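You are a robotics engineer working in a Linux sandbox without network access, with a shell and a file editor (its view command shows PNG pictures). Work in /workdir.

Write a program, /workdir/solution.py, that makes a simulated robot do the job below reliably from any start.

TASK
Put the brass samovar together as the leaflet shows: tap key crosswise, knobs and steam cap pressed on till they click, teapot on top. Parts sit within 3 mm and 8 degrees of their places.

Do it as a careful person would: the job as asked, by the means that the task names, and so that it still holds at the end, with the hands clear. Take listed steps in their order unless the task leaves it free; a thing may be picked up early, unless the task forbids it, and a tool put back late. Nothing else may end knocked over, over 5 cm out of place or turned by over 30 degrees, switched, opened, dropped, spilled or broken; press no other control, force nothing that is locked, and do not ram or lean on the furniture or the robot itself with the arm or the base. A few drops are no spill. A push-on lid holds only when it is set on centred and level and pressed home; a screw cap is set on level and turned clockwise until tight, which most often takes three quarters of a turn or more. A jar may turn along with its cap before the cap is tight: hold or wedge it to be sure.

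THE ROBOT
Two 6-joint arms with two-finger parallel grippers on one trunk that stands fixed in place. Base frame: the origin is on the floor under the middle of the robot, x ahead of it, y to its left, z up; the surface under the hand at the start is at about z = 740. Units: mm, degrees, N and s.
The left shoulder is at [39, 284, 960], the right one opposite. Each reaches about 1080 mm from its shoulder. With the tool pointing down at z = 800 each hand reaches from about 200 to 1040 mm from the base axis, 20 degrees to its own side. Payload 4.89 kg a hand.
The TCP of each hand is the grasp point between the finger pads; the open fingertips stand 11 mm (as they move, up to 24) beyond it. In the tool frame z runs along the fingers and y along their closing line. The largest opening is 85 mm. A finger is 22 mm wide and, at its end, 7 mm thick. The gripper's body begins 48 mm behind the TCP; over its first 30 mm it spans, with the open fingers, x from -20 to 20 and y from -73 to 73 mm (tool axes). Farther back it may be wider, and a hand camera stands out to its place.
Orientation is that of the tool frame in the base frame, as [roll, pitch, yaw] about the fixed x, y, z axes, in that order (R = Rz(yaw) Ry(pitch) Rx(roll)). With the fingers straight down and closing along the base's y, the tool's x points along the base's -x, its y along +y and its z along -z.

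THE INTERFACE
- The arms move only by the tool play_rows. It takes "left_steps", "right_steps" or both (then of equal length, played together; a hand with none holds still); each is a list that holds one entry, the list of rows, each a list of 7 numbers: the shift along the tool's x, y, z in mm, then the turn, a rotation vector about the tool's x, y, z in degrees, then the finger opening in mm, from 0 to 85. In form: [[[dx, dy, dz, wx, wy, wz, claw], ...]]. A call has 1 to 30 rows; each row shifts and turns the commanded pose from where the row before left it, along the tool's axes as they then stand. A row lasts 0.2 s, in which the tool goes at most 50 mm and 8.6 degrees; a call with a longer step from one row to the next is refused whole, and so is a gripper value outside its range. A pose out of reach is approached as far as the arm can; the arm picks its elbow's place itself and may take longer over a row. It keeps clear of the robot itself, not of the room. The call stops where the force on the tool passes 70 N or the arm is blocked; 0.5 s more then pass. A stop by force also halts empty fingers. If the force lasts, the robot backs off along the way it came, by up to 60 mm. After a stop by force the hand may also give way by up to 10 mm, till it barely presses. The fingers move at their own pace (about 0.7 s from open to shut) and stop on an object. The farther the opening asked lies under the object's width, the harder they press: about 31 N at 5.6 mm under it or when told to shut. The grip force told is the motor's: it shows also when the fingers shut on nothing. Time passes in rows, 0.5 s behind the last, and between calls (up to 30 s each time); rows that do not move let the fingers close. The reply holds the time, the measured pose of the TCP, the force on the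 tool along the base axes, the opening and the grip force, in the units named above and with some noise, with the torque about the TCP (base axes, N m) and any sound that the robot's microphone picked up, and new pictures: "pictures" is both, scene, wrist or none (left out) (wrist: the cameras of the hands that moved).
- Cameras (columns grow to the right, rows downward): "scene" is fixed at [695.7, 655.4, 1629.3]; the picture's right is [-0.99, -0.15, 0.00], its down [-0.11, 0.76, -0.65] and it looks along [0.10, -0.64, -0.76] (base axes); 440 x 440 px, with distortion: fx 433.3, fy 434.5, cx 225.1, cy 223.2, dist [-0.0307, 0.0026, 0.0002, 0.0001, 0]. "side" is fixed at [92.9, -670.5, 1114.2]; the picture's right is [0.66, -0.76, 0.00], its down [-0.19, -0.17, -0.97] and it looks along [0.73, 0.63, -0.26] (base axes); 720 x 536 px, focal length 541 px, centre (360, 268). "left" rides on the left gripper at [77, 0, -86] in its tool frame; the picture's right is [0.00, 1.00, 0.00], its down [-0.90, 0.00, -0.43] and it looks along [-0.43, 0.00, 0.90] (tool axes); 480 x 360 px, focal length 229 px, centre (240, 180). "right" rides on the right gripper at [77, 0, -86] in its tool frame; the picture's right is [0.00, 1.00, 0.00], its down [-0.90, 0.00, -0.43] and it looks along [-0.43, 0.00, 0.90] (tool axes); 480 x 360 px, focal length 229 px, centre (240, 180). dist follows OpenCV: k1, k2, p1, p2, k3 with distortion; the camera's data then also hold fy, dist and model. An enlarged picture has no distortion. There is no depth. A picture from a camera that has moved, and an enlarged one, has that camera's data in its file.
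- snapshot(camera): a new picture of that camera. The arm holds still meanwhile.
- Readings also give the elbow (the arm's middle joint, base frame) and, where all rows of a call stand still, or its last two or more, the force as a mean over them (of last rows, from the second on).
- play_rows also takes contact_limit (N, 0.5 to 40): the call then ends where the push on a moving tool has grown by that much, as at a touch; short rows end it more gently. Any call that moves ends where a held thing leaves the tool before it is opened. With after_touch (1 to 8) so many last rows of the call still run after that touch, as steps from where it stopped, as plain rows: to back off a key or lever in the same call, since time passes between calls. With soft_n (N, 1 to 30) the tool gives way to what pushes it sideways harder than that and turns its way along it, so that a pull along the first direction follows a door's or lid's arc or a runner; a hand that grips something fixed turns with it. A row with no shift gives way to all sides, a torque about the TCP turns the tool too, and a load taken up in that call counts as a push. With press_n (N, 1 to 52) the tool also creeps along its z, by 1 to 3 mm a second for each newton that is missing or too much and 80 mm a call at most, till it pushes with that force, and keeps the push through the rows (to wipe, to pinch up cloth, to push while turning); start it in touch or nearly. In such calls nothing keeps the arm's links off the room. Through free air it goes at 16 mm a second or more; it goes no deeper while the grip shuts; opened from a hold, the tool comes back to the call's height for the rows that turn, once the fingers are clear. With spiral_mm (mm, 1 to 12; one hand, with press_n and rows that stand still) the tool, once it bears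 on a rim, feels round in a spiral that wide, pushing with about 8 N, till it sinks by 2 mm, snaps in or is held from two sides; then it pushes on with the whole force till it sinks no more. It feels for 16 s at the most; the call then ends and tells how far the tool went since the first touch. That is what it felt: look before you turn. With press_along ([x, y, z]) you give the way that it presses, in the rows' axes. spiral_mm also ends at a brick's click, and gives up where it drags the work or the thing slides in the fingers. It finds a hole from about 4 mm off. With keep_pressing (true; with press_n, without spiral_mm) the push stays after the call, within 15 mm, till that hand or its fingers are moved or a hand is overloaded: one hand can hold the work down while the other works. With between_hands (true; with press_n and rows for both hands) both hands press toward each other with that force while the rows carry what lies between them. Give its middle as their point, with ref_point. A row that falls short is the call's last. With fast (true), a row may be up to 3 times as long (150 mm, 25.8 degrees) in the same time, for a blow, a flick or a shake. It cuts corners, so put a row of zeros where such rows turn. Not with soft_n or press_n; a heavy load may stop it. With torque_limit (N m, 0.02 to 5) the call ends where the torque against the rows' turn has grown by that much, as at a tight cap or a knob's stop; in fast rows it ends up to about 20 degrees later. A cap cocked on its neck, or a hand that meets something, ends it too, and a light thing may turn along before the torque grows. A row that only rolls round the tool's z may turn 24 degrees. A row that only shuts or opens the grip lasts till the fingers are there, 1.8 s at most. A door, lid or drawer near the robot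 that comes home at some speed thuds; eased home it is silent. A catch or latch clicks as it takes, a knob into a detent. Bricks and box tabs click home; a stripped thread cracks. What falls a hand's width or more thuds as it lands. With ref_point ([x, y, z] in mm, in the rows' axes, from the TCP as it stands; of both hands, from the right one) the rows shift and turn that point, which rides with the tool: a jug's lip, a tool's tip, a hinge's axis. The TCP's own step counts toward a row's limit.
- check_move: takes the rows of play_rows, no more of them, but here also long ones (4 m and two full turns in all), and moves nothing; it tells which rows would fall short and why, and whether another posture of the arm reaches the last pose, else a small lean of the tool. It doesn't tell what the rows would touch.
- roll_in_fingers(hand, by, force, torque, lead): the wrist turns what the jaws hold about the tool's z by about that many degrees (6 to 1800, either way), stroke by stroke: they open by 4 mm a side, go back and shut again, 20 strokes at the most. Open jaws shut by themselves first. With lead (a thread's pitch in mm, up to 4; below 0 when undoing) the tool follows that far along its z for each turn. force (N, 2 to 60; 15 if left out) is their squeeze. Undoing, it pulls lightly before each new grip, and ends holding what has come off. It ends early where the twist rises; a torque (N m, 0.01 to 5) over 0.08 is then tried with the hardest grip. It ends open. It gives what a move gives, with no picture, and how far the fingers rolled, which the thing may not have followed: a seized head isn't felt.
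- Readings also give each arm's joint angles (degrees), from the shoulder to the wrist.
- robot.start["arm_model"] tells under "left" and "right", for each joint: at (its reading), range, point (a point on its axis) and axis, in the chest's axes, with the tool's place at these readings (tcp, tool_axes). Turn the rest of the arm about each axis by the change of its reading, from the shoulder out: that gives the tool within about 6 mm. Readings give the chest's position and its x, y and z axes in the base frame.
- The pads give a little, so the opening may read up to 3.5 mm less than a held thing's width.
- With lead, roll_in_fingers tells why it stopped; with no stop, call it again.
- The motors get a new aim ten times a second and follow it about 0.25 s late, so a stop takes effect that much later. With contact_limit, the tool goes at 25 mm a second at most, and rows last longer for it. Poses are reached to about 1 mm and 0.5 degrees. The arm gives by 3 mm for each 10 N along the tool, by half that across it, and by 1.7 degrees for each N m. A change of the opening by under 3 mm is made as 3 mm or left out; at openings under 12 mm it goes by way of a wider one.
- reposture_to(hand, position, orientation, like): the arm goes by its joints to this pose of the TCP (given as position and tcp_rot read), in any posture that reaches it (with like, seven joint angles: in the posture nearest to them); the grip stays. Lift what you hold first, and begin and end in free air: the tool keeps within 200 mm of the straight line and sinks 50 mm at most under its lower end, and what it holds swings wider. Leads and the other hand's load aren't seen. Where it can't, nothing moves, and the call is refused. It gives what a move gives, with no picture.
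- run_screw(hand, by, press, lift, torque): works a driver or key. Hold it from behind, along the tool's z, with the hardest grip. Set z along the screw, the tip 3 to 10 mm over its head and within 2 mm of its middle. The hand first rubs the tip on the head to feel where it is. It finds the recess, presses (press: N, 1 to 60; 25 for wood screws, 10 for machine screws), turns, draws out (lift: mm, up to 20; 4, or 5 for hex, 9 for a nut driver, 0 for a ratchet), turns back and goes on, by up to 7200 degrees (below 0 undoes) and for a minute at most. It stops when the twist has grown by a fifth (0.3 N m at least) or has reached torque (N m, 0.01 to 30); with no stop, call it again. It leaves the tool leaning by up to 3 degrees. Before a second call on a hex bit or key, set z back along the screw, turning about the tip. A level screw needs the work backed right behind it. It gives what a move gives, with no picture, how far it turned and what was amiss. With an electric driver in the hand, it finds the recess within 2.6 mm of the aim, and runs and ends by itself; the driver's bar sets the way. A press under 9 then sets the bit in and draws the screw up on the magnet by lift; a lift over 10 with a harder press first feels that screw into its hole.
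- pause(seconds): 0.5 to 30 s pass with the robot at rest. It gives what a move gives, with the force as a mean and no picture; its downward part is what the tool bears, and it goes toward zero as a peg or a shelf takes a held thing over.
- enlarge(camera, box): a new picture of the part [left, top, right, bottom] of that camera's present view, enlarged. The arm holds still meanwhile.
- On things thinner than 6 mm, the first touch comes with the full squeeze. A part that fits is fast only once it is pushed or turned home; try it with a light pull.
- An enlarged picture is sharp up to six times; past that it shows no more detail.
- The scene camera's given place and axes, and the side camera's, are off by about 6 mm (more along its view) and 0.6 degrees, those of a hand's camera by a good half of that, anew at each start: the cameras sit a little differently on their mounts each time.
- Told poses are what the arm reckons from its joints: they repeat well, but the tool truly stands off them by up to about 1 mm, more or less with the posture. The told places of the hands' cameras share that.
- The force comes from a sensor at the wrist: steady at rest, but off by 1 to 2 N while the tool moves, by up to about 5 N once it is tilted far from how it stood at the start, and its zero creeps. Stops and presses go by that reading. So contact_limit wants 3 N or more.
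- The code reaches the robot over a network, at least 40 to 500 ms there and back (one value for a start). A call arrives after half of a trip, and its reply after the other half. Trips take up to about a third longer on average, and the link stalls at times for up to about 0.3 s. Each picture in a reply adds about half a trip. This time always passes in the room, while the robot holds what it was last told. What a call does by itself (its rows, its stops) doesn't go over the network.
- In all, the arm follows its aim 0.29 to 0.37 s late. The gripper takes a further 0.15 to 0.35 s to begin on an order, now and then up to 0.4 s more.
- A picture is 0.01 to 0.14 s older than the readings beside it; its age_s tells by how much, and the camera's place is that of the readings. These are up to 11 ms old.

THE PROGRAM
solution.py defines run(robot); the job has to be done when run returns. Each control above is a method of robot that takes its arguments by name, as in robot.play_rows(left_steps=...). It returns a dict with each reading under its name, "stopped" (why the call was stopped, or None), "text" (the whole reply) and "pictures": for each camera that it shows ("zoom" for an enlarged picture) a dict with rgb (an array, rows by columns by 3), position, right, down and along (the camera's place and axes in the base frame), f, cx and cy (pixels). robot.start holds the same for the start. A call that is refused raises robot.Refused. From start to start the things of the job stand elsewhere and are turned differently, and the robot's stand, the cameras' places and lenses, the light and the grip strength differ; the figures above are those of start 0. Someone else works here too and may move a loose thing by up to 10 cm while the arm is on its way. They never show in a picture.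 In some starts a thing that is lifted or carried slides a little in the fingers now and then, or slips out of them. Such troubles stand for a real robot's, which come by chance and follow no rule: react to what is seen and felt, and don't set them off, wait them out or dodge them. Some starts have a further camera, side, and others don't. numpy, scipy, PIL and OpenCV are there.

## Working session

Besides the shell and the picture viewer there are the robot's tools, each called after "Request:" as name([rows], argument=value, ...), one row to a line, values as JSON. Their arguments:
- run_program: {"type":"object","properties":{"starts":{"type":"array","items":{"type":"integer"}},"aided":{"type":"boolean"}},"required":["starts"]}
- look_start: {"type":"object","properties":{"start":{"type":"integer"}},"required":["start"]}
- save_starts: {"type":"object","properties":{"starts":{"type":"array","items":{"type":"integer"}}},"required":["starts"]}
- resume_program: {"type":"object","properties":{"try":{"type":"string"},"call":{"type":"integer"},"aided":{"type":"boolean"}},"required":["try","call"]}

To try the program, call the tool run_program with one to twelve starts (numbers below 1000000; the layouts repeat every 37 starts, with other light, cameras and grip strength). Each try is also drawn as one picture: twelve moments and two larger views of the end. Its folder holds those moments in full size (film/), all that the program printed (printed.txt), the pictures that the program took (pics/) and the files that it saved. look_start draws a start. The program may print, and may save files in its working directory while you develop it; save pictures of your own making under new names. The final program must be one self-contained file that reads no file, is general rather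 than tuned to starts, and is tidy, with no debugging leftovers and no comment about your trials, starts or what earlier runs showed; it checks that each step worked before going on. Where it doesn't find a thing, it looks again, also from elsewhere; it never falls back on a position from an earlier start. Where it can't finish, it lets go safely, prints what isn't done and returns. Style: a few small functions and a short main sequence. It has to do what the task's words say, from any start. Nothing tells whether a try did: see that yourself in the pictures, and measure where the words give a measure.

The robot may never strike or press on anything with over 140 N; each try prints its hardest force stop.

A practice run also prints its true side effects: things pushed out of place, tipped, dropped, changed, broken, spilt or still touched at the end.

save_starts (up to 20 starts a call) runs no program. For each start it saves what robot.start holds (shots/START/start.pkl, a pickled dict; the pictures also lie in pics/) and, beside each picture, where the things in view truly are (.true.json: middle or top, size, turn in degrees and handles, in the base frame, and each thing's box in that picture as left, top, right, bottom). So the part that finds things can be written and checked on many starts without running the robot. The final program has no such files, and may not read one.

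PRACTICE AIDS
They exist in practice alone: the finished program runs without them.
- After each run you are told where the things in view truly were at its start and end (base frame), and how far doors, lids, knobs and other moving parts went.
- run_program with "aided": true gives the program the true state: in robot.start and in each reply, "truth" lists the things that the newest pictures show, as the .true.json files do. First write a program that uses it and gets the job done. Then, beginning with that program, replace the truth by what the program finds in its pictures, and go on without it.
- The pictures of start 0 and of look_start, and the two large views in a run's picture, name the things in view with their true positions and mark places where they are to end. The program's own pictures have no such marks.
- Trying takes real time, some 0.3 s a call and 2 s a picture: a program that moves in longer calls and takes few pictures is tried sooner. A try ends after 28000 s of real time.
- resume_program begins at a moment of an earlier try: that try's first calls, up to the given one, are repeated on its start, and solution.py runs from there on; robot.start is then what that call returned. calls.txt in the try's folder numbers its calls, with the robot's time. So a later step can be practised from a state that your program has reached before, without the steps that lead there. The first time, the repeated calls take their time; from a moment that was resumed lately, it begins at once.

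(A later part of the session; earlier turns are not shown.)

```bash
cd /workdir/dev && wc -l p*.py && cat build.sh && cat p5_plan.py
```

```text
  228 p1_geom.py
  119 p1_parts.py
  134 p2_fit.py
  119 p3_find.py
  181 p4_arm.py
  355 p5_plan.py
  300 p6_job.py
 1436 total
#!/bin/sh
cd /workdir/dev
cat p1_geom.py p1_parts.py p2_fit.py p3_find.py p4_arm.py p5_plan.py p6_job.py "$@" > ../solution.py
python -c "import ast;ast.parse(open('/workdir/solution.py').read())"


# ---------------------------------------------------------------- the room, grasps and paths

REGRASP = 4
LOW, HIGH = -3000, 100
UP, BACK = shift(z=HOVER), shift(z=-90)


class Room:
    """What is known of the table: the parts, how far its top goes and where the leaflet leans."""

    def __init__(self):
        self.parts = samovar()
        self.leaflet = np.array([[1500.0, 0, TABLE]])
        self.spots, self.inland = np.zeros((0, 3)), None

    def known(self, but=None):
        return [part for part in self.parts if part.pose is not None and part is not but]

    def missing(self):
        return [part for part in self.parts if part.pose is None]

    def sort_knobs(self):
        """The knobs are alike: let the one that lies farther left be the left one."""
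        left, right = (part for part in self.known() + self.missing() if "knob" in part.name)
        if right.pose is not None and left.pose[1, 3] < right.pose[1, 3]:
            left.pose, right.pose = right.pose, left.pose

    def move_samovar(self, base, seen):
        """Take note of where one of the assembled parts was seen; the others go along with it."""
        slide = shift(*(seen - base.pose)[:2, 3])
        for part in self.known(base):
            if part.mounted or part is self.parts[0]:
                part.pose = slide @ part.pose
        base.pose = shift(z=base.pose[2, 3] - seen[2, 3]) @ seen

    def cloud(self, but=None, fine=False):
        return np.vstack([self.leaflet, *(apply(part.pose, part.skin if fine else part.coarse) for part in self.known(but))])

    def chart(self, survey):
        """Map the table from the survey's masks. What covers its far side is taken as a leaning board."""
        grid = np.stack(np.meshgrid(np.arange(480, 1300, 5), np.arange(-800, 801, 5), TABLE), -1)[:, :, 0]
        bare, covered, under = np.zeros((3, *grid.shape[:2]), bool)
        for masks in survey:
            pixels, explained = masks.view.project(grid), masks.explained(self.known())
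            for chart, mask in (bare, ~masks.filled), (covered, masks.filled & ~explained), (under, explained):
                chart |= masks.view.contains(pixels) & (sample(np.float32(mask & ~masks.hand), pixels / 2) > 0.9)
        board = covered & ~bare & (grid[..., 0] > 880) & (bare.sum(1, keepdims=True) > 40)
        board = cv2.morphologyEx(board.astype(np.uint8), cv2.MORPH_OPEN, square(9))
        for contour in cv2.findContours(board, cv2.RETR_EXTERNAL, cv2.CHAIN_APPROX_SIMPLE)[0]:
            cv2.fillConvexPoly(board, cv2.convexHull(contour), 1)
        heights = 11.0 * np.cumsum(board, 1)
        if board.any():
            self.leaflet = (grid + heights[..., None] * Z)[(board > 0) & (heights < 290)]
        top = cv2.morphologyEx(np.uint8(bare | under), cv2.MORPH_CLOSE, square(5))
        self.inland = 5 * cv2.distanceTransform(top, cv2.DIST_L2, 3)
        self.spots = grid[::4, ::4][self.inland[::4, ::4] > 70]

    def danger(self, points):
        """How easily a part that fell at these points would go over the table's edge, from 0 to 1."""
        return np.exp(-sample(self.inland, (points[None, :, :2] - (480, -800)) / 5)[0] / 90)

    def free_spots(self, part):
        """Places where the part can be put down, well away from the stand: near its own, and some in easy reach."""
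        radius = norm(part.box.half if part.lies else part.box.half[:2])
        room = cKDTree(self.cloud(part)[:, :2]).query(self.spots[:, :2])[0] - radius
        room = np.minimum(room, norm(self.spots[:, :2] - self.parts[0].pose[:2, 3], axis=1) - 140 - radius)
        appeal = 2 * np.minimum(room, 80) - 200 * self.danger(self.spots) - 1e4 * (room < 12)
        wishes = [part.middle(part.pose)[:2], *((x, y) for x in (700, 790) for y in (-280, -100, 100, 280))]
        picks = [np.argmax(appeal - norm(self.spots[:, :2] - wish, axis=1)) for wish in wishes]
        return np.array([self.spots[k] for k in dict.fromkeys(picks) if room[k] > 12]).reshape(-1, 3)


class Shape:
    """Boxes that ride on the tool."""

    def __init__(self, boxes):
        corners = skin(boxes, 999)
        self.corners = corners[ConvexHull(corners).vertices]
        self.frames = np.float32(inv([box.frame for box in boxes])[:, :3])
        self.halves = np.float32([box.half for box in boxes])[..., None]

    def distance(self, tool, cloud, enough):
        """The least distance from the cloud to the boxes, up to enough."""
        local = inv(tool)[:3, :3] @ cloud.T + inv(tool)[:3, 3:]
        low, high = self.corners.min(0)[:, None] - enough, self.corners.max(0)[:, None] + enough
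        near = np.float32(local[:, np.all((local > low) & (local < high), axis=0)])
        over = np.maximum(np.abs(self.frames[..., :3] @ near + self.frames[..., 3:]) - self.halves, 0)
        return np.sqrt(np.sum(over ** 2, 1).min(initial=enough ** 2))

    def clearance(self, tool, cloud, enough):
        """The least distance from the cloud, up to enough, on the way down to the tool's pose."""
        height, least = 0, enough
        while height < HOVER + 4 and least > 1:
            distance = self.distance(shift(z=height) @ tool, cloud, enough + 12)
            least = min(least, distance)
            height += distance - least + 4
        return least

    def headroom(self, tools, balls):
        """For an array of tool poses: how far the boxes and the arm's balls stay above the table."""
        boxes = (tools[..., 2, :3] @ self.corners.T).min(-1) + tools[..., 2, 3]
        return np.minimum(boxes, (balls[..., 2] - 65 + np.maximum(460 - balls[..., 0], 0) * 3).min(-1)) - TABLE


def loaded(part, held, gap):
    """The hand's shape with a part in it, slab by slab."""
    slabs = np.array_split(part.skin[np.argsort(part.skin[:, 2])], 8)
    return Shape(gripper(gap) + [Block(slab.min(0), slab.max(0), held) for slab in slabs])


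BENDS = [np.zeros(3), *(ring(size, 0, angle) for size in (70, 140, 230) for angle in np.radians([180, 120, 240, 60, 300, 0]))]


def routes(side, start, target, shape, cloud, rise):
    """Paths from start to target that the arm can follow without touching anything.

    They arch upward by rise; with a large negative one they keep as low as they can."""
    def room(tool):
        balls = posture(side, tool)[2]
        return min(shape.distance(tool, cloud, 30), cdist(balls, cloud[::5]).min() - 65, shape.headroom(tool, balls))

    def wanted(tool, margin, taper):
        """The room to keep: the margin, or less near a tight end."""
        return min(margin, *(spare + taper * norm((tool - end)[:2] * (100, 100, 100, 1)) for end, spare in ends))

    def free_height(tool, margin, taper):
        while (lack := wanted(tool, margin, taper) - room(tool)) > 0 and tool[2, 3] < TABLE + 500:
            tool = shift(z=lack + 4) @ tool
        return tool[2, 3]

    ends, shares = [(tool, room(tool) - 2) for tool in (start, target)], np.linspace(0, 1, 25)
    for (margin, taper, arch), wind in itertools.product([(20, 9, rise), (10, 0.25, min(rise, 0))], (0, 360, -360)):
        for bend in BENDS:
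            way = between(start, target, shares, wind)
            way[:, :3, 3] += np.outer(4 * shares * (1 - shares), bend + arch * Z)
            way[:, 2, 3] = np.maximum(way[:, 2, 3], TABLE)
            if np.abs(np.diff(posture(side, way)[0][:, 5])).max() > 180:
                continue
            heights = [free_height(tool, margin, taper) for tool in way]
            way[:, 2, 3] = (heights - 1.5 * np.maximum(cdist(way[:, :2, 3], way[:, :2, 3]) - 20, 0)).max(1)
            path = np.vstack([paced(leg, 35 if rise > 0 else 22) for leg in ([start, way[0]], way, [way[-1], target])])
            joints, spare, _ = posture(side, np.array([start, *path]))
            if spare[1:].min() > min(spare[0] - 1, 0) and np.abs(np.diff(joints, axis=0)).max() < 30 \
                    and all(room(tool) > wanted(tool, margin / 2, 0.1) for tool in path):
                yield path


class Grasps:
    """The tool's poses, in the part's frame, in which it can hold the part.

    The first index tells the way of holding; the second runs over the part's equal turns."""
    TOUCHES = (12, 0), (8, 0), (5, 0), (3.5, 0), (6, 5), (6, -5), (3.5, 3.5), (3.5, -3.5), (3.5, 7), (3.5, -7), (2.8, 8), (2.8, -8)

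    def __init__(self, part):
        self.part = part
        self.shapes = [Shape(gripper(hold.width + 4)[:8] + gripper(opening_for(hold.width))) for hold in part.holds]
        ways, costs, self.holds = [], [], []
        for index, (low, high, width, turns, leans, frame) in enumerate(part.holds):
            heights, tip = {(low + high) / 2, max(high - 2.5, low)}, finger_tip(width)
            aims = [shift(z=z) @ aimed(yaw, lean) for z in heights for lean in leans for yaw in turns]
            tools = np.array([aim @ shift(x, 0, depth - tip) for aim in aims for depth, x in self.TOUCHES])
            line = inv(tools) @ np.linspace((0, 0, low, 1), (0, 0, high, 1), 12).T
            inside = np.minimum(11 - np.abs(line[:, 0]), tip - line[:, 2])
            ways.append(frame @ tools)
            costs.append(10 / inside.max(1) + 1 / (inside > 1).mean(1) - 1 + 2 * index)
            self.holds += [index] * len(tools)
        self.costs = np.concatenate(costs)
        self.tools = np.array([turn(360 / part.mates * k * Z) for k in range(part.mates)]) @ np.vstack(ways)[:, None]

    @cache
    def fits(self, way):
        return self.shapes[self.holds[way]].distance(self.tools[way, 0], self.part.skin, 2) > 1.6


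def opening_for(width):
    return min(max(width + 14, 24), 85)


class Access:
    """The cost, for each hand, of each grasp of a part at one pose. Collisions are checked on demand."""

    def __init__(self, grasps, pose, cloud, margin=9, toll=0):
        self.grasps, self.pose, self.cloud, self.margin, self.checked = grasps, pose, cloud, margin, set()
        upward = pose[2, :3] @ grasps.tools[..., :3, :3]
        ways, mates = np.nonzero((np.abs(upward[..., 1]) < 0.4) & (upward[..., 2] < 0.1))
        tools = pose @ grasps.tools[ways, mates]
        self.costs = np.full((2, *upward.shape[:2]), np.inf, np.float32)
        for costs, side in zip(self.costs, SIGN):
            _, spare, balls = posture(side, tools)
            spare = np.minimum(spare, posture(side, shift(z=HOVER + 5) @ tools)[1])
            height = np.choose(np.take(grasps.holds, ways), [shape.headroom(tools, balls) for shape in grasps.shapes])
            strain = 20 / (np.maximum(spare, 0) + 3) + 3 / np.maximum(height, 1)
            strain += 15 * np.abs(tools[:, 2, 1]) + 4 * (1 + tools[:, 2, 2]) + toll
            costs[ways, mates] = np.where((spare > 2) & (height > 1.5), strain, np.inf)

    @cached_property
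    def near(self):
        return self.cloud[norm(self.cloud - self.grasps.part.middle(self.pose), axis=1) < 330]

    def shun(self, tool, extra, hands=slice(None)):
        """Make the grasps dearer that turn the tool much like this one."""
        alike = np.einsum("ij,wmij->wm", (inv(self.pose) @ tool)[:3, :3], self.grasps.tools[..., :3, :3]) > 2.9
        self.costs[hands][..., alike] += extra

    def tool(self, hand, way):
        """The tool's pose for the cheapest turn of this grasp, or None if its check has made it dearer."""
        mate = self.costs[hand, way].argmin()
        tool, extra = self.pose @ self.grasps.tools[way, mate], np.zeros(2)
        if (way, mate) not in self.checked:
            self.checked.add((way, mate))
            shape = self.grasps.shapes[self.grasps.holds[way]]
            own = apply(self.pose, self.grasps.part.skin)
            room = shape.clearance(tool, self.near, self.margin) * (shape.clearance(tool, own, 3) > 1.5)
            extra[:] = [0.6 * (self.margin - room) if room > 2.4 and cdist(posture(side, tool)[2], self.cloud[::25]).min() > 75
                        else np.inf for side in SIGN]
            self.costs[:, way, mate] += extra
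        return tool if extra[hand] < 0.2 else None


Move = namedtuple("Move", "cost hand way pick put end")


def shared_grasp(start, end):
    """The cheapest move with one grasp that suits both poses."""
    while np.isfinite((costs := start.grasps.costs + start.costs.min(-1) + end.costs.min(-1)).min()):
        hand, way = np.unravel_index(costs.argmin(), costs.shape)
        if not start.grasps.fits(way):
            start.grasps.costs[way] = np.inf
        elif (put := end.tool(hand, way)) is not None and (pick := start.tool(hand, way)) is not None:
            return Move(costs.min(), hand, way, pick, put, end)
    return Move(np.inf, *[None] * 5)


def cheapest_chain(stops, ends, legs):
    """The cheapest series of stops from the first to one of the ends, as far as is known, and its cost."""
    costs = np.array([stop.costs.min(-1) + (stop.grasps.costs + REGRASP) / 2 for stop in stops]).reshape(len(stops), -1)
    done = np.array([stop in ends for stop in stops])
    to_go, chains = np.where(done, 0, np.inf), [[stop] for stop in stops]
    for _ in range(legs):
        arrive = costs + to_go[:, None]
        total = costs + arrive.min(0)
        following = arrive.argmin(0)[total.argmin(1)]
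        chains = [[stop] + ([] if end else chains[k]) for stop, end, k in zip(stops, done, following)]
        to_go = np.where(done, 0, total.min(1))
    return chains[0], to_go[0]


def first_move(stops, ends, legs, cloud):
    """The first move of the cheapest chain that can be carried out, or None."""
    part, holds = stops[0].grasps.part, stops[0].grasps.holds
    while np.isfinite((found := cheapest_chain(stops, ends, legs))[1]):
        moves = [shared_grasp(*pair) for pair in itertools.pairwise(found[0])]
        if sum(move.cost + REGRASP for move in moves) < found[1] + 0.5:
            _, hand, way, pick, put, end = moves[0]
            shape = loaded(part, inv(put) @ end.pose, part.holds[holds[way]].width)
            if next(routes(list(SIGN)[hand], UP @ pick, UP @ put, shape, cloud, LOW), None) is not None:
                return moves[0]
            end.shun(put, np.inf, hand)
    return None


def covered(points, cloud):
    """Whether some of the cloud hangs 9 to 35 mm over the points."""
    squash = np.array([1, 1, 1.5 / 13])
    return cKDTree(points * squash).query((cloud - 22 * Z) * squash, p=np.inf, distance_upper_bound=2)[0].min() < 1.5


def plan(room, part, seat):
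    """The part's next move toward the seat; without a seat, to anywhere clear of the samovar.

    Returns the hand, the grasp, its width, and the part's pose after the move."""
    grasps, cloud, own = Grasps(part), room.cloud(part, fine=True), apply(part.pose, part.skin)
    if part.on_table(part.pose) and covered(own, cloud):
        raise NoWay(f"the {part.name} lies under something")
    start = Access(grasps, part.pose, cloud)
    for tool in part.misses:
        start.shun(tool, 4)
    ends = [] if seat is None else [Access(grasps, seat, cloud, 3.5)]
    move = ends and first_move([start, *ends], ends, 1, room.cloud(part))
    if not move or move.cost > 12:
        def rests(attitudes, count):
            return [Access(grasps, shift(*spot[:2]) @ pose, cloud, toll=toll) for spot, toll in zip(spots[:count], tolls)
                    for attitude in attitudes for pose in part.resting(*attitude, 30)]
        spots = room.free_spots(part)
        tolls = 3 * room.danger(spots) + norm((spots - part.middle(part.pose))[:, :2], axis=1) / 150
        usual = rests([(0, 0), *part.lies], len(spots))
        others = rests(part.falls, 3) if part.pose[2, 2] < 0.9 and not part.lies else []
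        move = first_move([start, *ends, *usual, *others], ends or usual, 3, room.cloud(part))
    if not move:
        raise NoWay(f"no hand can bring the {part.name} to its place")
    grasp = inv(move.end.pose) @ move.put
    part.pose = move.pick @ inv(grasp)
    return list(SIGN)[move.hand], grasp, part.holds[grasps.holds[move.way]].width, move.end.pose


def loose_grasps(part):
    """Tool poses that get the fingers round the part anyhow, each with its opening and the space swept on the way in."""
    own = apply(part.pose, part.skin)
    aims = part.middle(part.pose), own[own[:, 2] > own[:, 2].max() - 5].mean(0) - 4 * Z
    for aim, tilt, azimuth in itertools.product(aims, (0, -25, -45, -55, -65), range(0, 360, 15)):
        tool = shift(*aim) @ aimed(azimuth, tilt)
        local = apply(inv(tool), own)
        across = np.append(local[(np.abs(local[:, 0]) < 12) & (local[:, 2] < 8), 1], 0)
        opening, tip = opening_for(np.ptp(across)), finger_tip(min(np.ptp(across), 80))
        shape = Shape([Block(-box.half, box.half, shift(z=share * BACK[2, 3]) @ box.frame)
                       for box in gripper(opening) for share in np.linspace(0, 1, 4)])
        tool = tool @ shift(0, (across.min() + across.max()) / 2, 6 - tip)
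        tool = shift(z=max(TABLE + 3 - apply(tool @ shift(z=tip - finger_tip(opening)), shape.corners)[:, 2].min(), 0)) @ tool
        if apply(tool, tip * Z)[2] < own[:, 2].max() and shape.distance(tool, own, 3) > 2 \
                and all(norm(turn_of(inv(miss) @ tool)) > 20 for miss in part.misses):
            yield tool, opening, shape


def plan_pull(room, part):
    """A hand, its opening, and the tool's poses before and after a level stroke that draws the part into the open."""
    cloud, own, middle = room.cloud(part), apply(part.pose, part.coarse), part.middle(part.pose)
    things, shares = cKDTree(cloud), np.linspace(0, 1, 14)
    berth = min(things.query(own)[0].min(), 5) - 1.5
    grasps = [(tool, opening, shape) for tool, opening, shape in loose_grasps(part) if shape.distance(tool, cloud, 4) > 3]
    strokes = np.vstack([ring(length, 3, np.radians(range(0, 360, 15))) for length in (70, 130)])
    ends = middle + strokes
    appeal = np.minimum(cKDTree(cloud[:, :2]).query(ends[:, :2])[0], 130) - 250 * room.danger(ends) - 0.3 * ends[:, 0]
    for stroke in strokes[np.argsort(-appeal)[:32]]:
        if min(things.query(own + share * stroke)[0].min() for share in shares) < berth:
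            continue
        for (tool, opening, shape), side in itertools.product(grasps, SIGN):
            way = np.array([*(shift(*share * stroke) @ tool for share in shares), tool @ BACK])
            _, spare, balls = posture(side, way)
            if spare.min() > 6 and shape.headroom(way, balls).min() > 2 and cdist(np.vstack(balls), cloud[::5]).min() > 70 \
                    and all(shape.distance(pose, cloud, 4) > 3 for pose in way[:-1]):
                return side, opening, tool, way[-2]
    raise NoWay(f"no hand can get at the {part.name}")


def hemmed_in(room, part, urn):
    """Whether the part will be hard to get at once the urn is in its place."""
    if norm((part.middle(part.pose) - urn.place[:3, 3])[:2]) > 260:
        return False
    crowded = Access(Grasps(part), part.pose, np.vstack([room.cloud(part, fine=True), apply(urn.place, urn.skin)]))
    free = Access(crowded.grasps, part.pose, room.cloud(part, fine=True))
    return shared_grasp(crowded, crowded).cost > shared_grasp(free, free).cost + 2.5


def fingertip_pose(room, part):
    """A hand, and its pose relative to the part's top, that sets the lowest edge of the shut fingertips on that top."""
    top, shape, cloud = shift(*part.top), Shape(gripper(0)), room.cloud(part, fine=True)
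    sides = sorted(SIGN, key=lambda side: -SIGN[side] * part.top[1])
    for tilt, azimuth, side in itertools.product((20, 30, 12), sorted(range(-100, 101, 20), key=abs), sides):
        touch = aimed(azimuth, tilt) @ shift(-11, 0, -finger_tip(0))
        spare = posture(side, np.array([top @ touch, UP @ top @ touch]))[1]
        if spare.min() > 10 and shape.clearance(top @ touch, cloud, 6) > 4:
            return side, touch
    raise Trouble(f"no fingertip can get at the {part.name}")
```

```bash
cd /workdir/dev && cat p6_job.py
```

```text
# ---------------------------------------------------------------- the job

# Where the left hand looks from (x, y, z, azimuth, tilt); the right hand mirrors it.
SURVEY = [(650, 340, 1110, 0, 15), (650, 90, 1110, 0, 15)]
LOOKOUTS = [(860, 240, 1060, 0, 15), (800, 330, 1060, -55, 10), (760, 60, 1060, 55, 10), (650, 240, 1000, 0, 0)]

# How far a pose may be off, along and about x, y and z.
IN_SEAT = np.array([1, 1, 0.5, 0, 0, 1])
IN_HAND = np.array([1, 0.5, 1, 1, 2, 0.7])


class Fitter:
    """Both arms and what they know of the room."""

    def __init__(self, robot):
        self.room = Room()
        self.arms = {side: Arm(robot, side) for side in SIGN}

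    def go(self, arm, target, load=None):
        """Move the arm through free air, by way of its home if need be. A load is carried low over bare table."""
        shape = load or Shape(gripper(arm.gap) + gripper(arm.opening))

        def risk(path):
            return (shape.headroom(path, posture(arm.side, path)[2]) + 30) @ (self.room.danger(path[:, :3, 3]) + 0.1)

        def best(start, end):
            found = routes(arm.side, start, end, shape, self.room.cloud(), LOW if load else HIGH)
            return min(itertools.islice(found, 13), key=risk, default=None) if load else next(found, None)

        for stops in [arm.aim, target], [arm.aim, arm.home, target]:
            paths = [best(*pair) for pair in itertools.pairwise(stops)]
            if all(path is not None for path in paths):
                return arm.follow(np.vstack(paths))
        raise Trouble(f"the {arm.side} arm finds no free path")

    def travel(self, arm, target):
        """Send the other arm home, then move this one."""
        for other in self.arms.values():
            if other is not arm and other.away:
                self.go(other, other.home)
        self.go(arm, target)

    def scan(self, arm, sightings):
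        """Take a picture and look closely at whatever in it could be a missing part."""
        room, tried = self.room, []
        masks = Masks(arm.snapshot(), arm.green, room.leaflet)
        while room.missing() and len(tried) < 14 and (blob := masks.blob(room.known(), tried)):
            tried.append(blob)
            close = Masks(arm.zoom([blob[0]], 2 * blob[1] + 20), arm.green, room.leaflet)
            score, part, pose = identify(close, blob[0], room.missing(), room.known(), fallen=len(room.spots) > 0)
            sightings.append((score, part, pose))
            if score > SURE:
                with suppress(Trouble):
                    part.pose = pose if part.mates > 1 else self.examine(arm, part, pose, strict=True)
        return masks

    def scans(self):
        """Scan from place after place, beginning with the arm at work. In the end go by doubtful sightings, too."""
        arms, sightings = sorted(self.arms.values(), key=lambda arm: not arm.away), []
        for stations, arm in itertools.product((SURVEY, LOOKOUTS), arms):
            for x, y, z, azimuth, tilt in stations:
                arm.opening = 85
                self.travel(arm, shift(x, SIGN[arm.side] * y, z) @ aimed(SIGN[arm.side] * azimuth, tilt))
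                yield self.scan(arm, sightings)
        for score, part, pose in sorted(sightings, key=lambda sighting: -sighting[0]):
            if score > DOUBTFUL and part.pose is None:
                part.pose = pose

    def search(self, *parts):
        """Look until these parts are found."""
        scans = self.scans()
        for part in parts:
            while part.pose is None:
                if next(scans, None) is None and part.pose is None:
                    raise Trouble(f"the {part.name} is nowhere to be seen")

    def prepare(self):
        """Calibrate both cameras, find the parts and map the table."""
        for arm in self.arms.values():
            self.go(arm, arm.home)
            arm.calibrate()
        survey = []
        for masks in self.scans():
            survey.append(masks)
            if len(survey) >= 2 * len(SURVEY) and not self.room.missing():
                break
        self.room.chart(survey)
        self.room.sort_knobs()

    def measure(self, arm, part, pose, spread, frame=None, others=()):
        """The part's pose in an enlarged picture of where it is expected."""
        view = arm.zoom(apply(pose, part.coarse), 8)
        return locate(view, part, pose, spread, frame, [*bodies(self.room.known(part)), *others])

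    def examine(self, arm, part, pose, strict=False):
        """Measure a part that rests by itself. If strict, its turn has to be beyond doubt."""
        if part.mates > 1:
            return self.measure(arm, part, pose, *part.leeway(pose))
        view = arm.zoom(np.vstack([apply(pose @ turn(yaw * Z), part.coarse) for yaw in (0, 90, 180, 270)]), 8)
        others = bodies(self.room.known(part))
        pose = locate(view, part, pose, *part.leeway(pose), others)
        turned = true_turn(view, part, pose, others)
        if turned is None and strict:
            raise Trouble(f"the turn of the {part.name} does not show")
        return pose if turned is None else locate(view, part, turned, *part.leeway(turned), others)

    def pick(self, arm, part, grasp, width):
        """Go to the part, look at it again and shut the fingers on it. Returns its pose in the hand."""
        arm.opening = opening_for(width)
        self.travel(arm, UP @ part.pose @ grasp)
        planned, part.pose = part.pose, None
        part.pose = self.examine(arm, part, planned)
        tool = part.pose @ grasp
        if (np.abs(tool - planned @ grasp)[:3] > (0.1, 0.1, 0.1, 12)).any() \
                or Shape(gripper(arm.gap)).clearance(tool, self.room.cloud(part, fine=True), 3) < 2:
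            raise Trouble(f"the {part.name} has moved")
        arm.straight(UP @ tool)
        touched = arm.lower(tool, 5)
        held, part.pose = inv(arm.pose) @ part.pose, None
        if not touched:
            arm.grip(0)
        if touched or abs(arm.gap - width) > 3.5:
            part.misses.append(tool)
            arm.let_go(opening_for(width))
            raise Trouble(f"the fingers missed the {part.name}")
        return held

    def find_seat(self, arm, part, carried):
        """Measure the base that the carried part is bound for. Returns the part's place on it."""
        try:
            seen = self.measure(arm, part.base, part.base.pose, IN_SEAT, others=[(part.solids, carried)])
        except OutOfSight:
            return part.place
        except Trouble:
            if part.base.base is None:
                part.base.pose = None
            raise
        self.room.move_samovar(part.base, seen)
        return seen @ part.seat

    def put(self, arm, part, held, goal):
        """Carry the held part to the goal on the table, or without a goal to its seat, and set it down."""
        entry, clicks = (part.entry, part.clicks) if goal is None else (0, False)
        above = shift(z=entry + 18)
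        self.go(arm, above @ (part.place if goal is None else goal) @ inv(held), loaded(part, held, arm.gap))
        for _ in range(4):
            spread = IN_HAND + np.append(np.zeros(3), 2 * held[:3, 2] ** 2)
            carried = self.measure(arm, part, arm.pose @ held, spread, arm.pose @ shift(z=finger_tip(arm.gap) - 8))
            target = self.find_seat(arm, part, carried) if goal is None else goal
            held = inv(arm.pose) @ carried
            tool = target @ inv(held)
            arm.straight(shift(z=entry + 7) @ tool)
            rest, level, arm.snapped = arm.force, tool[2, 3] + 1.3 * clicks, False
            touched = arm.lower(shift(z=-8) @ tool, 1.6)
            if arm.pose[2, 3] > level + 1.5:
                arm.feel_down(rest, level + 0.5)
            if touched and arm.pose[2, 3] < level + 2.5 and arm.gap > 2:
                break
            arm.straight(above @ tool)
        else:
            raise Trouble(f"the {part.name} does not go down into its place")
        if clicks:
            arm.press(rest, level - 4)
        arm.let_go(opening_for(arm.gap))
        part.pose, part.mounted = target, clicks and arm.snapped

    def put_back(self, arm, part, held, origin):
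        """After a failed move: if the part is still in the hand, set it down where it was taken from.

        If it has left the hand over its seat, look whether it has dropped in."""
        width = arm.gap
        arm.grip(0)
        with suppress(Trouble):
            if arm.gap > 2:
                self.go(arm, origin, loaded(part, held, arm.gap))
        with suppress(Trouble):
            if arm.gap > 2:
                arm.lower(shift(z=TABLE - arm.aim[2, 3]) @ arm.aim, 3)
        arm.let_go(opening_for(width))
        if part.base.pose is not None and norm((arm.pose @ held - part.place)[:2, 3]) < 50:
            part.pose = self.examine(arm, part, part.place)

    def press_home(self, part):
        """Press on the middle of the part's top with the edge of the shut fingertips until it clicks."""
        side, touch = fingertip_pose(self.room, part)
        arm = self.arms[side]
        arm.opening, arm.snapped = 0, False
        self.travel(arm, UP @ shift(*part.top) @ touch)
        for offset in 0, -0.7, 0.7:
            part.pose = self.measure(arm, part, part.pose, IN_SEAT)
            tool = shift(*part.top + offset * X) @ touch
            arm.straight(shift(z=7) @ tool)
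            rest = arm.force
            arm.lower(shift(z=-4) @ tool, 1.6)
            arm.press(rest, arm.pose[2, 3] - 3)
            arm.straight(UP @ tool)
            if arm.snapped:
                part.mounted = True
                return
        raise Trouble(f"the {part.name} does not click")

    def check(self, arm, part):
        """Look whether the part that has just been let go sits in its place, and see to its click."""
        seen = self.examine(arm, part, part.pose)
        error = inv(part.pose) @ seen
        if norm(error[:3, 3]) > 2.5 + part.clicks or norm(turn_of(error)) > 5:
            part.pose = seen
            raise Trouble(f"the {part.name} does not sit right")
        part.pose = shift(z=part.place[2, 3] + 1.3 * part.clicks - seen[2, 3]) @ seen @ turn(swing(Z, seen[2, :3]))
        if part.clicks:
            self.press_home(part)
        else:
            part.mounted = True

    def move(self, part, seat):
        """Plan and make one move of the part: into the seat or on the way to it, or without a seat aside."""
        side, grasp, width, goal = plan(self.room, part, seat)
        arm = self.arms[side]
        held = self.pick(arm, part, grasp, width)
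        origin = shift(z=20 if part.on_table(arm.pose @ held) else HOVER) @ arm.aim
        try:
            arm.straight(origin)
            self.put(arm, part, held, None if goal is seat else goal)
        except Trouble:
            part.misses.append(origin)
            self.put_back(arm, part, held, origin)
            raise
        if goal is seat and not part.mounted:
            self.check(arm, part)

    def pull(self, part):
        """Take a part that no proper grasp can reach anyhow, and draw it into the open."""
        side, opening, start, end = plan_pull(self.room, part)
        arm = self.arms[side]
        arm.opening = opening
        self.travel(arm, start @ BACK)
        part.pose = None
        part.misses.append(start)
        try:
            if not arm.play([*paced([arm.aim, start], 4), start], contact_limit=4):
                arm.grip(0)
                arm.play(paced([start, shift(z=3) @ start, end], 5), contact_limit=8)
        finally:
            arm.grip(opening)
            arm.straight(arm.aim @ BACK)

    def set_aside(self, part, urn):
        """Move the part to a free spot if the urn, once in its place, would be in the way of taking it."""
        for _ in range(3):
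            with suppress(Trouble):
                self.search(part, urn.base)
                if hemmed_in(self.room, part, urn):
                    self.move(part, None)
                return

    def advance(self, part):
        """Bring the part a step nearer to its place."""
        toppled = part.name == "urn" and part.pose[2, 2] < 0.9
        try:
            self.move(part, None if toppled else part.place)
        except NoWay:
            self.pull(part)

    def mount(self, part):
        """Move the part, looking and planning anew after any trouble, until it sits in its place."""
        why = "it keeps ending up elsewhere"
        for _ in range(14):
            self.search(part, part.base)
            try:
                self.advance(part)
            except NoWay:
                raise
            except Trouble as trouble:
                why = trouble
            if part.mounted:
                return
        raise Trouble(f"gave up on the {part.name}: {why}")

    def withdraw(self):
        for arm in self.arms.values():
            with suppress(Trouble):
                self.go(arm, arm.home)


def run(robot):
    fitter = Fitter(robot)
    _, _, grate, urn, *later = fitter.room.parts
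    try:
        fitter.prepare()
        fitter.mount(grate)
        for part in later:
            fitter.set_aside(part, urn)
        for part in urn, *later:
            fitter.mount(part)
    except (Trouble, robot.Refused) as trouble:
        undone = ", ".join(part.name for part in (grate, urn, *later) if not part.mounted)
        print(f"Stopped, because {trouble}. Not in place: {undone}.")
    fitter.withdraw()
```

```bash
cd /workdir/dev && cat p1_geom.py p4_arm.py
```

```text
"""Assemble the brass samovar in the leaflet's order, with two arms and their hand cameras.

Units are mm, degrees and N. A pose is a 4 x 4 matrix in the base frame. A part's own frame has
its origin in the middle of its foot and z along its axis; the urn's tap points along its -y.
"""
import itertools
from collections import namedtuple
from contextlib import suppress
from functools import cache, cached_property

import cv2
import numpy as np
from scipy.ndimage import gaussian_filter1d, maximum_filter1d
from scipy.spatial import ConvexHull, cKDTree
from scipy.spatial.distance import cdist
from scipy.spatial.transform import Rotation, Slerp

TABLE = 740.0
X, Y, Z = np.eye(3)
inv = np.linalg.inv
norm = np.linalg.norm


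class Trouble(Exception):
    """A step did not work out."""


class NoWay(Trouble):
    """No hand can make the move."""


class OutOfSight(Trouble):
    """Too little of a part shows in the picture."""


# ---------------------------------------------------------------- poses

def shift(x=0.0, y=0.0, z=0.0):
    pose = np.eye(4)
    pose[:3, 3] = x, y, z
    return pose


def turn(vector):
    pose = np.eye(4)
    pose[:3, :3] = cv2.Rodrigues(np.radians(np.asarray(vector, float)))[0]
    return pose


def turn_of(pose):
    return Rotation.from_matrix(pose[:3, :3]).as_rotvec(degrees=True)


def nudge(step):
    """The pose made of three shifts and a rotation vector."""
    return shift(*step[:3]) @ turn(step[3:])


def apply(pose, points):
    return np.asarray(points) @ pose[:3, :3].T + pose[:3, 3]


def angle_between(a, b):
    return np.degrees(np.arctan2(norm(np.cross(a, b)), np.dot(a, b)))


def swing(a, b):
    """The shortest rotation vector that takes direction a to direction b."""
    axis = np.cross(a, b)
    return angle_between(a, b) * (axis / norm(axis) if norm(axis) > 1e-9 else X)


# ---------------------------------------------------------------- solids

def ring(radius, height, angles):
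    return np.stack(np.broadcast_arrays(radius * np.cos(angles), radius * np.sin(angles), height), -1)


class Lathe:
    """A solid of revolution, given as r, z, r, z, ... anticlockwise round its section."""

    def __init__(self, *profile, frame=np.eye(4), creased=True):
        self.frame, self.creased = frame, creased
        self.corners = np.reshape(profile, (-1, 2)).astype(float)
        self.sides = np.diff(self.corners, axis=0)
        self.normals = self.sides[:, ::-1] * (1, -1) / norm(self.sides, axis=1)[:, None]

    def skin(self, spacing):
        points = []
        for corner, side in zip(self.corners, self.sides):
            for share in np.linspace(0, 1, int(norm(side) / spacing) + 1, endpoint=False):
                r, z = corner + share * side
                points.append(ring(r, z, np.linspace(0, 2 * np.pi, int(6.3 * r / spacing) + 4, endpoint=False)))
        return np.vstack(points)

    def edges(self, eye, spacing):
        """Points, tangents and outward directions along the creases and contours seen from eye."""
        found = [np.zeros((0, 3, 3))]
        for (r, z), before, after in zip(self.corners[1:], self.normals, np.roll(self.normals, -1, 0)):
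            if r > 0 and self.creased:
                angles = np.linspace(0, 2 * np.pi, int(6.3 * r / spacing) + 8, endpoint=False)
                points = ring(r, z, angles)
                facing = [np.sum(ring(*normal, angles) * (eye - points), 1) > 0 for normal in (before, after)]
                sharp = before @ after < 0.8
                keep = facing[0] | facing[1] if sharp else facing[0] ^ facing[1]
                found.append(np.stack([points, ring(1, 0, angles + np.pi / 2), ring(*before + after, angles)], 1)[keep])
        for (r, z), side, normal in zip(self.corners, self.sides, self.normals):
            cosine = (r - normal[1] * (eye[2] - z) / normal[0]) / (norm(eye[:2]) + 1e-9) if normal[0] > 0 else 2
            if abs(cosine) < 1:
                count = int(norm(side) / spacing) + 1
                along = (r, z) + (np.arange(count)[:, None] + 0.5) / count * side
                for angle in np.arctan2(eye[1], eye[0]) + np.arccos(cosine) * np.array([-1, 1]):
                    angles = np.full(count, angle)
                    found.append(np.stack([ring(*along.T, angles), ring(*side, angles), ring(*normal, angles)], 1))
        return np.vstack(found)

    def hides(self, points, eye):
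        """Which of the lines from the points to eye pass through the solid."""
        ray = eye - points
        rise = np.where(np.abs(ray[:, 2:]) < 1e-3, 1e-3, ray[:, 2:])
        first, slope = (self.corners[:-1, 1] - points[:, 2:]) / rise, self.sides[:, 1] / rise
        flat = np.sum(ray[:, :2] ** 2, 1)[:, None]
        mixed = np.sum(ray[:, :2] * points[:, :2], 1)[:, None]
        own = np.sum(points[:, :2] ** 2, 1)[:, None]
        r, dr = self.corners[:-1, 0], self.sides[:, 0]
        a = flat * slope ** 2 - dr ** 2 + 1e-12
        b = (flat * first + mixed) * slope - r * dr
        square = b * b - a * (own + (2 * mixed + flat * first) * first - r * r)
        root, hit = np.sqrt(np.abs(square)), False
        for share in (-b - root) / a, (-b + root) / a:
            hit = hit | (square > 0) & (np.abs(share - 0.5) < 0.5) & (np.abs(first + share * slope - 0.5) < 0.5)
        return hit.any(1)


class Block:
    """A box between two corners."""

    def __init__(self, low, high, frame=np.eye(4)):
        self.frame = frame @ shift(*np.add(low, high) / 2)
        self.half = np.abs(np.subtract(high, low)) / 2

    def skin(self, spacing):
        grid = np.meshgrid(*[np.linspace(-h, h, int(2 * h / spacing) + 2) for h in self.half])
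        points = np.stack(grid, -1).reshape(-1, 3)
        return points[self.distance(points) > -1e-6]

    def edges(self, eye, spacing):
        found = []
        for axis, signs in itertools.product(range(3), itertools.product((-1, 1), repeat=2)):
            out, tangent = np.insert(signs, axis, 0), np.eye(3)[axis]
            along = np.arange(1 - self.half[axis], self.half[axis] - 1, spacing)
            found += [[out * self.half + a * tangent, tangent, out] for a in along]
        return np.array(found)

    def hides(self, points, eye):
        ray = eye - points + 1e-9
        middle, half = -points / ray, self.half / np.abs(ray)
        return np.maximum((middle - half).max(1), 0) < np.minimum((middle + half).min(1), 1)

    def distance(self, points):
        over = np.abs(points) - self.half
        return norm(np.maximum(over, 0), axis=1) + np.minimum(over.max(1), 0)


def rods(radius, *joints):
    """Round bars from joint to joint."""
    return [Lathe(0, 0, radius, 0, radius, norm(b - a), 0, norm(b - a), frame=shift(*a) @ turn(swing(Z, b - a)),
                  creased=len(joints) == 2) for a, b in itertools.pairwise(np.array(joints, float))]


def skin(solids, spacing):
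    """Points on the surfaces of the solids."""
    return np.vstack([apply(solid.frame, solid.skin(spacing)) for solid in solids])


def hidden(bodies, points, eye):
    """Which points are hidden from eye by the bodies, each a pair of solids and their pose."""
    result = np.zeros(len(points), bool)
    for solids, pose in bodies:
        for solid in solids:
            local = inv(pose @ solid.frame)
            result[~result] = solid.hides(apply(local, points[~result]), apply(local, eye))
    return result


def outline(solids, pose, eye, spacing, others):
    """Points and tangents, in the base frame, of the edges of the solids that eye can see."""
    edges = []
    for solid in solids:
        frame = pose @ solid.frame
        edges.append(solid.edges(apply(inv(frame), eye), spacing) @ frame[:3, :3].T)
        edges[-1][:, 0] += frame[:3, 3]
    points, tangents, out = np.vstack(edges).transpose(1, 0, 2)
    lifted = points + 0.2 * out / norm(out, axis=1)[:, None]
    seen = ~hidden([(solids, pose), *others], lifted, eye)
    return points[seen], tangents[seen]


def finger_tip(gap):
    """How far the fingertips stand beyond the TCP at this opening."""
    return np.sqrt(57.15 ** 2 - (gap / 2 - 5.5) ** 2) - 32.6


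def bar(a, b, width, thickness):
    """A link of the gripper between two points (y, z)."""
    a, b = np.array([0, *a]), np.array([0, *b])
    return Block((-width, -thickness, -thickness), (width, thickness, norm(b - a) + thickness),
                 shift(*a) @ turn(swing(Z, b - a)))


def gripper(gap):
    """The hand as boxes in the tool's frame; the fingers come first and the camera last."""
    tip, y = finger_tip(gap), gap / 2
    knuckle = 57 + 0.13 * gap, tip - 85 - 0.1 * gap
    sides = [[Block((-11, s * y, tip - 37.5), (11, s * (y + 7), tip)),
              Block((-7.5, s * y, tip - 45), (7.5, s * (y + 13.5), tip - 6.5)),
              bar((s * (y + 7.5), tip - 44), (s * 13, -76), 19.5, 6),
              bar((s * (y + 25), tip - 50), (s * knuckle[0], knuckle[1]), 13.5, 6.5)] for s in (-1, 1)]
    return [*itertools.chain(*zip(*sides)), Block((-20, -22, -100), (20, 22, -48)),
            Block((-22, -68, -100), (22, 68, -65)), Block((-48, -40, -200), (40, 40, -98)),
            Block((-57, -22, -124), (-30, 22, -79)), Block((38, -18, -124), (97, 18, -80))]


def pad_faces(gap):
    """The faces of the finger pads that a hand's own camera sees."""
    tip, y = finger_tip(gap), gap / 2
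    return [face for s in (-1, 1) for face in (Block((-11, s * y, tip - 37.7), (11, s * y, tip - 0.4)),
                                               Block((11, s * (y + 1.5), tip - 37.7), (11, s * (y + 6.65), tip - 3.7)))]


# ---------------------------------------------------------------- arms

HOVER = 55
DOWN = np.diag([-1.0, 1, -1, 1])
SIGN = {"left": 1, "right": -1}
MOUNTING = np.array([3, 3, 3, 0.35, 0.35, 0.35])


def aimed(azimuth, tilt, roll=0.0):
    """The tool pointing down, then tilted toward azimuth; with tilt > 0 its camera is underneath."""
    return turn(azimuth * Z) @ turn(-tilt * Y) @ turn(roll * Z) @ DOWN


def posture(side, poses):
    """For an array of tool poses: the joints, the degrees to spare, and balls that cover the arm."""
    mirror = np.diag([1.0, SIGN[side], 1, 1])
    poses = mirror @ poses @ mirror
    shoulder = np.array([60, 420, 960])
    wrist = poses[..., :3, 3] - 242 * poses[..., :3, 2] - shoulder
    span = np.maximum(norm(wrist[..., :2], axis=-1), 135)
    pan = np.arctan2(wrist[..., 1], wrist[..., 0]) + np.arcsin(134 / span)
    ahead, aside = ring(1, 0, pan), ring(1, 0, pan + np.pi / 2)
    pitch = np.arctan2(-np.sum(ahead * poses[..., :3, 2], -1), -poses[..., 2, 2])
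    sideways = [np.sum(aside * poses[..., :3, k], -1) for k in range(3)]
    out, up = np.sqrt(span ** 2 - 134 ** 2) - 100 * np.cos(pitch), wrist[..., 2] + 100 * np.sin(pitch)
    elbow = np.arccos(np.clip((out ** 2 + up ** 2 - 425 ** 2 - 392 ** 2) / (2 * 425 * 392), -1, 1))
    lift = np.arctan2(out, up) - np.arctan2(392 * np.sin(elbow), 425 + 392 * np.cos(elbow))
    joints = np.degrees(np.stack([-pan, lift, elbow, lift + elbow - pitch, np.arccos(-sideways[2].clip(-1, 1)),
                                  np.arctan2(-sideways[0], sideways[1])], -1))
    spare = np.minimum(joints - (-70, -60, 6, -40, 15, -173), (80, 105, 150, 260, 163, 173) - joints).min(-1)
    at_elbow = 425 * (ahead * np.sin(lift)[..., None] + Z * np.cos(lift)[..., None])
    at_wrist = ahead * out[..., None] + Z * up[..., None]
    balls = [at_elbow + share * (at_wrist - at_elbow) for share in np.linspace(0, 1, 6)]
    balls += [at_wrist - 65 * aside, at_wrist - 134 * aside, wrist]
    return joints, spare, (np.stack(balls, -2) + shoulder) * (1, SIGN[side], 1)


def between(start, end, shares, wind):
    """Poses on the straight way from start to end; wind adds a whole turn about the vertical."""
    delta = end @ inv(start)
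    quaternion = Rotation.from_matrix(delta[:3, :3]).as_quat(canonical=True)
    twist = np.degrees(2 * np.arctan2(quaternion[2], quaternion[3])) + wind
    lean = turn_of(turn(-twist * Z) @ delta)
    poses = np.array([turn(share * twist * Z) @ turn(share * lean) @ start for share in shares])
    poses[:, :3, 3] = start[:3, 3] + np.outer(shares, (end - start)[:3, 3])
    return poses


def paced(way, pace):
    """One pose for each row along a way of poses, with a gentle start and stop."""
    places, turns = np.array(way)[:, :3, 3], Rotation.from_matrix(np.array(way)[:, :3, :3])
    effort = np.maximum(norm(np.diff(places, axis=0), axis=1) / pace, np.degrees((turns[1:] * turns[:-1].inv()).magnitude()) / 7)
    effort = np.append(0, np.cumsum(effort + 1e-6))
    speeds = np.ones(int(effort[-1] + 1.8))
    speeds[[0, -1]] = 0.6
    ticks = np.minimum(np.cumsum(speeds) / speeds.sum(), 1) * effort[-1]
    rows = np.array([shift(*(np.interp(tick, effort, axis) for axis in places.T)) for tick in ticks])
    rows[:, :3, :3] = Slerp(effort, turns)(ticks).as_matrix()
    return rows


class Arm:
    """One arm: what it reads, where it is told to be, and its camera."""

    def __init__(self, robot, side):
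        self.robot, self.side, self.snapped = robot, side, False
        self.read(robot.start)
        self.aim, self.opening = self.pose, 85.0
        told = np.eye(4)
        told[:3] = np.transpose([robot.start["pictures"][side][key] for key in ("right", "down", "along", "position")])
        self.mount = inv(self.pose) @ told
        self.lens = {key: robot.start["pictures"][side][key] for key in ("f", "cx", "cy")}
        self.green = table_colour(robot.start["pictures"][side]["rgb"])
        self.home = shift(480, SIGN[side] * 450, 1120) @ DOWN

    @property
    def away(self):
        return norm(self.aim - self.home) > 5

    def read(self, reply):
        reading = {key[len(self.side) + 1:]: value for key, value in reply.items() if key.startswith(self.side)}
        self.pose = shift(*reading["position"])
        self.pose[:3, :3] = Rotation.from_euler("xyz", reading["tcp_rot"], degrees=True).as_matrix()
        self.force = np.array(reading.get("mean force", reading["ft_force"]))
        self.gap, self.text = reading["finger_gap"], reply["text"]
        self.snapped |= any(sound in reply["text"] for sound in ("snap", "click"))

    def play(self, poses, **options):
        """Go through the poses, one row each. Returns why the arm stopped early, or None."""
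        for first in range(0, len(poses), 30):
            rows = []
            for pose in poses[first:first + 30]:
                step, self.aim = inv(self.aim) @ pose, pose
                rows.append([*step[:3, 3].tolist(), *turn_of(step).tolist(), float(self.opening)])
            reply = self.robot.play_rows(**{self.side + "_steps": [rows]}, **options)
            self.read(reply)
            if stopped := reply["stopped"]:
                self.aim = self.pose
                if "left the tool" in stopped:
                    raise Trouble(f"the part slipped out of the {self.side} hand")
                return stopped
        return None

    def follow(self, path):
        """Go along a path through free air and come to rest at its end."""
        stopped = self.play([*path, path[-1], path[-1]])
        error = inv(self.aim) @ self.pose
        if norm(error[:3, 3]) > 2 or norm(turn_of(error)) > 1.2:
            self.aim = self.pose
        if stopped:
            raise Trouble(f"the {self.side} arm {stopped}")

    def straight(self, pose):
        self.follow(paced([self.aim, pose], 25))

    def lower(self, pose, pace):
        """Go down to the pose at this pace, and slowly at the end. Returns whether a touch ended it."""
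        pose = pose @ inv(self.pose) @ self.aim
        near = shift(z=min(12, self.aim[2, 3] - pose[2, 3])) @ pose
        return self.play([*paced([self.aim, near], pace), *paced([near, pose], 0.9), pose, pose], contact_limit=4) is not None

    def feel_down(self, rest, floor):
        """Push lightly down to the floor height, giving way sideways. rest is the force read in free air."""
        self.play([self.aim] * 3)
        for _ in range(30):
            push = self.force - rest
            if push[2] > 9 or self.pose[2, 3] < floor:
                break
            self.play([shift(*0.12 * push[:2], -1.5) @ self.aim] * 4)
        self.ease(rest)

    def press(self, rest, floor):
        """Push straight down, harder and harder, until something snaps, pushes sideways or gives way to the floor height."""
        start = self.pose
        for _ in range(25):
            push = self.force - rest
            if self.snapped or push[2] > 50 or norm(push[:2]) > 5 or self.pose[2, 3] < floor:
                break
            self.play([shift(*0.6 * (start - self.pose)[:2, 3], -2.2) @ self.aim] * 3)
        self.ease(rest)

    def ease(self, rest):
        """Take back most of a push."""
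        if (self.force - rest)[2] > 3:
            self.play([shift(z=-0.8 * (self.aim - self.pose)[2, 3]) @ self.aim] * 3)

    def grip(self, opening):
        self.opening = opening
        self.play([self.aim] * 3)

    def let_go(self, opening):
        self.grip(opening)
        self.straight(shift(z=HOVER) @ self.aim)

    def snapshot(self):
        return View(self.robot.snapshot(camera=self.side)["pictures"][self.side], self.pose, self.mount, self.gap)

    def zoom(self, points, margin):
        """An enlarged picture that shows the points with a margin (mm) round them."""
        local = apply(inv(self.pose @ self.mount), points)
        centre = np.array([self.lens["cx"], self.lens["cy"]])
        pixels = centre + self.lens["f"] * local[:, :2] / np.maximum(local[:, 2:], 30)
        need = np.ptp(pixels, axis=0) / 2 + self.lens["f"] * margin / max(local[:, 2].mean(), 30)
        half = centre * np.clip((need / centre).max(), 1 / 6, 1)
        middle = np.clip((pixels.min(0) + pixels.max(0)) / 2, half, 2 * centre - half)
        box = np.rint([*middle - half, *middle + half]).astype(int).tolist()
        return View(self.robot.enlarge(camera=self.side, box=box)["pictures"]["zoom"], self.pose, self.mount, self.gap)

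    def calibrate(self):
        """Find how the camera truly sits on the hand, from a picture of the finger pads."""
        self.grip(50)
        faces = pad_faces(self.gap)
        view = self.zoom(apply(self.pose, skin(faces, 99)), 6)
        view.hand = [], self.pose
        starts = [self.pose @ shift(x, 0, z) for x in (-3, 3) for z in range(-8, 9, 4)]
        pose, support = max((fit(view, faces, start, MOUNTING, view.camera) for start in starts), key=lambda found: found[1])
        if support < 0.55:
            raise Trouble(f"the {self.side} camera does not show the finger pads clearly")
        self.mount = inv(pose) @ view.camera
```

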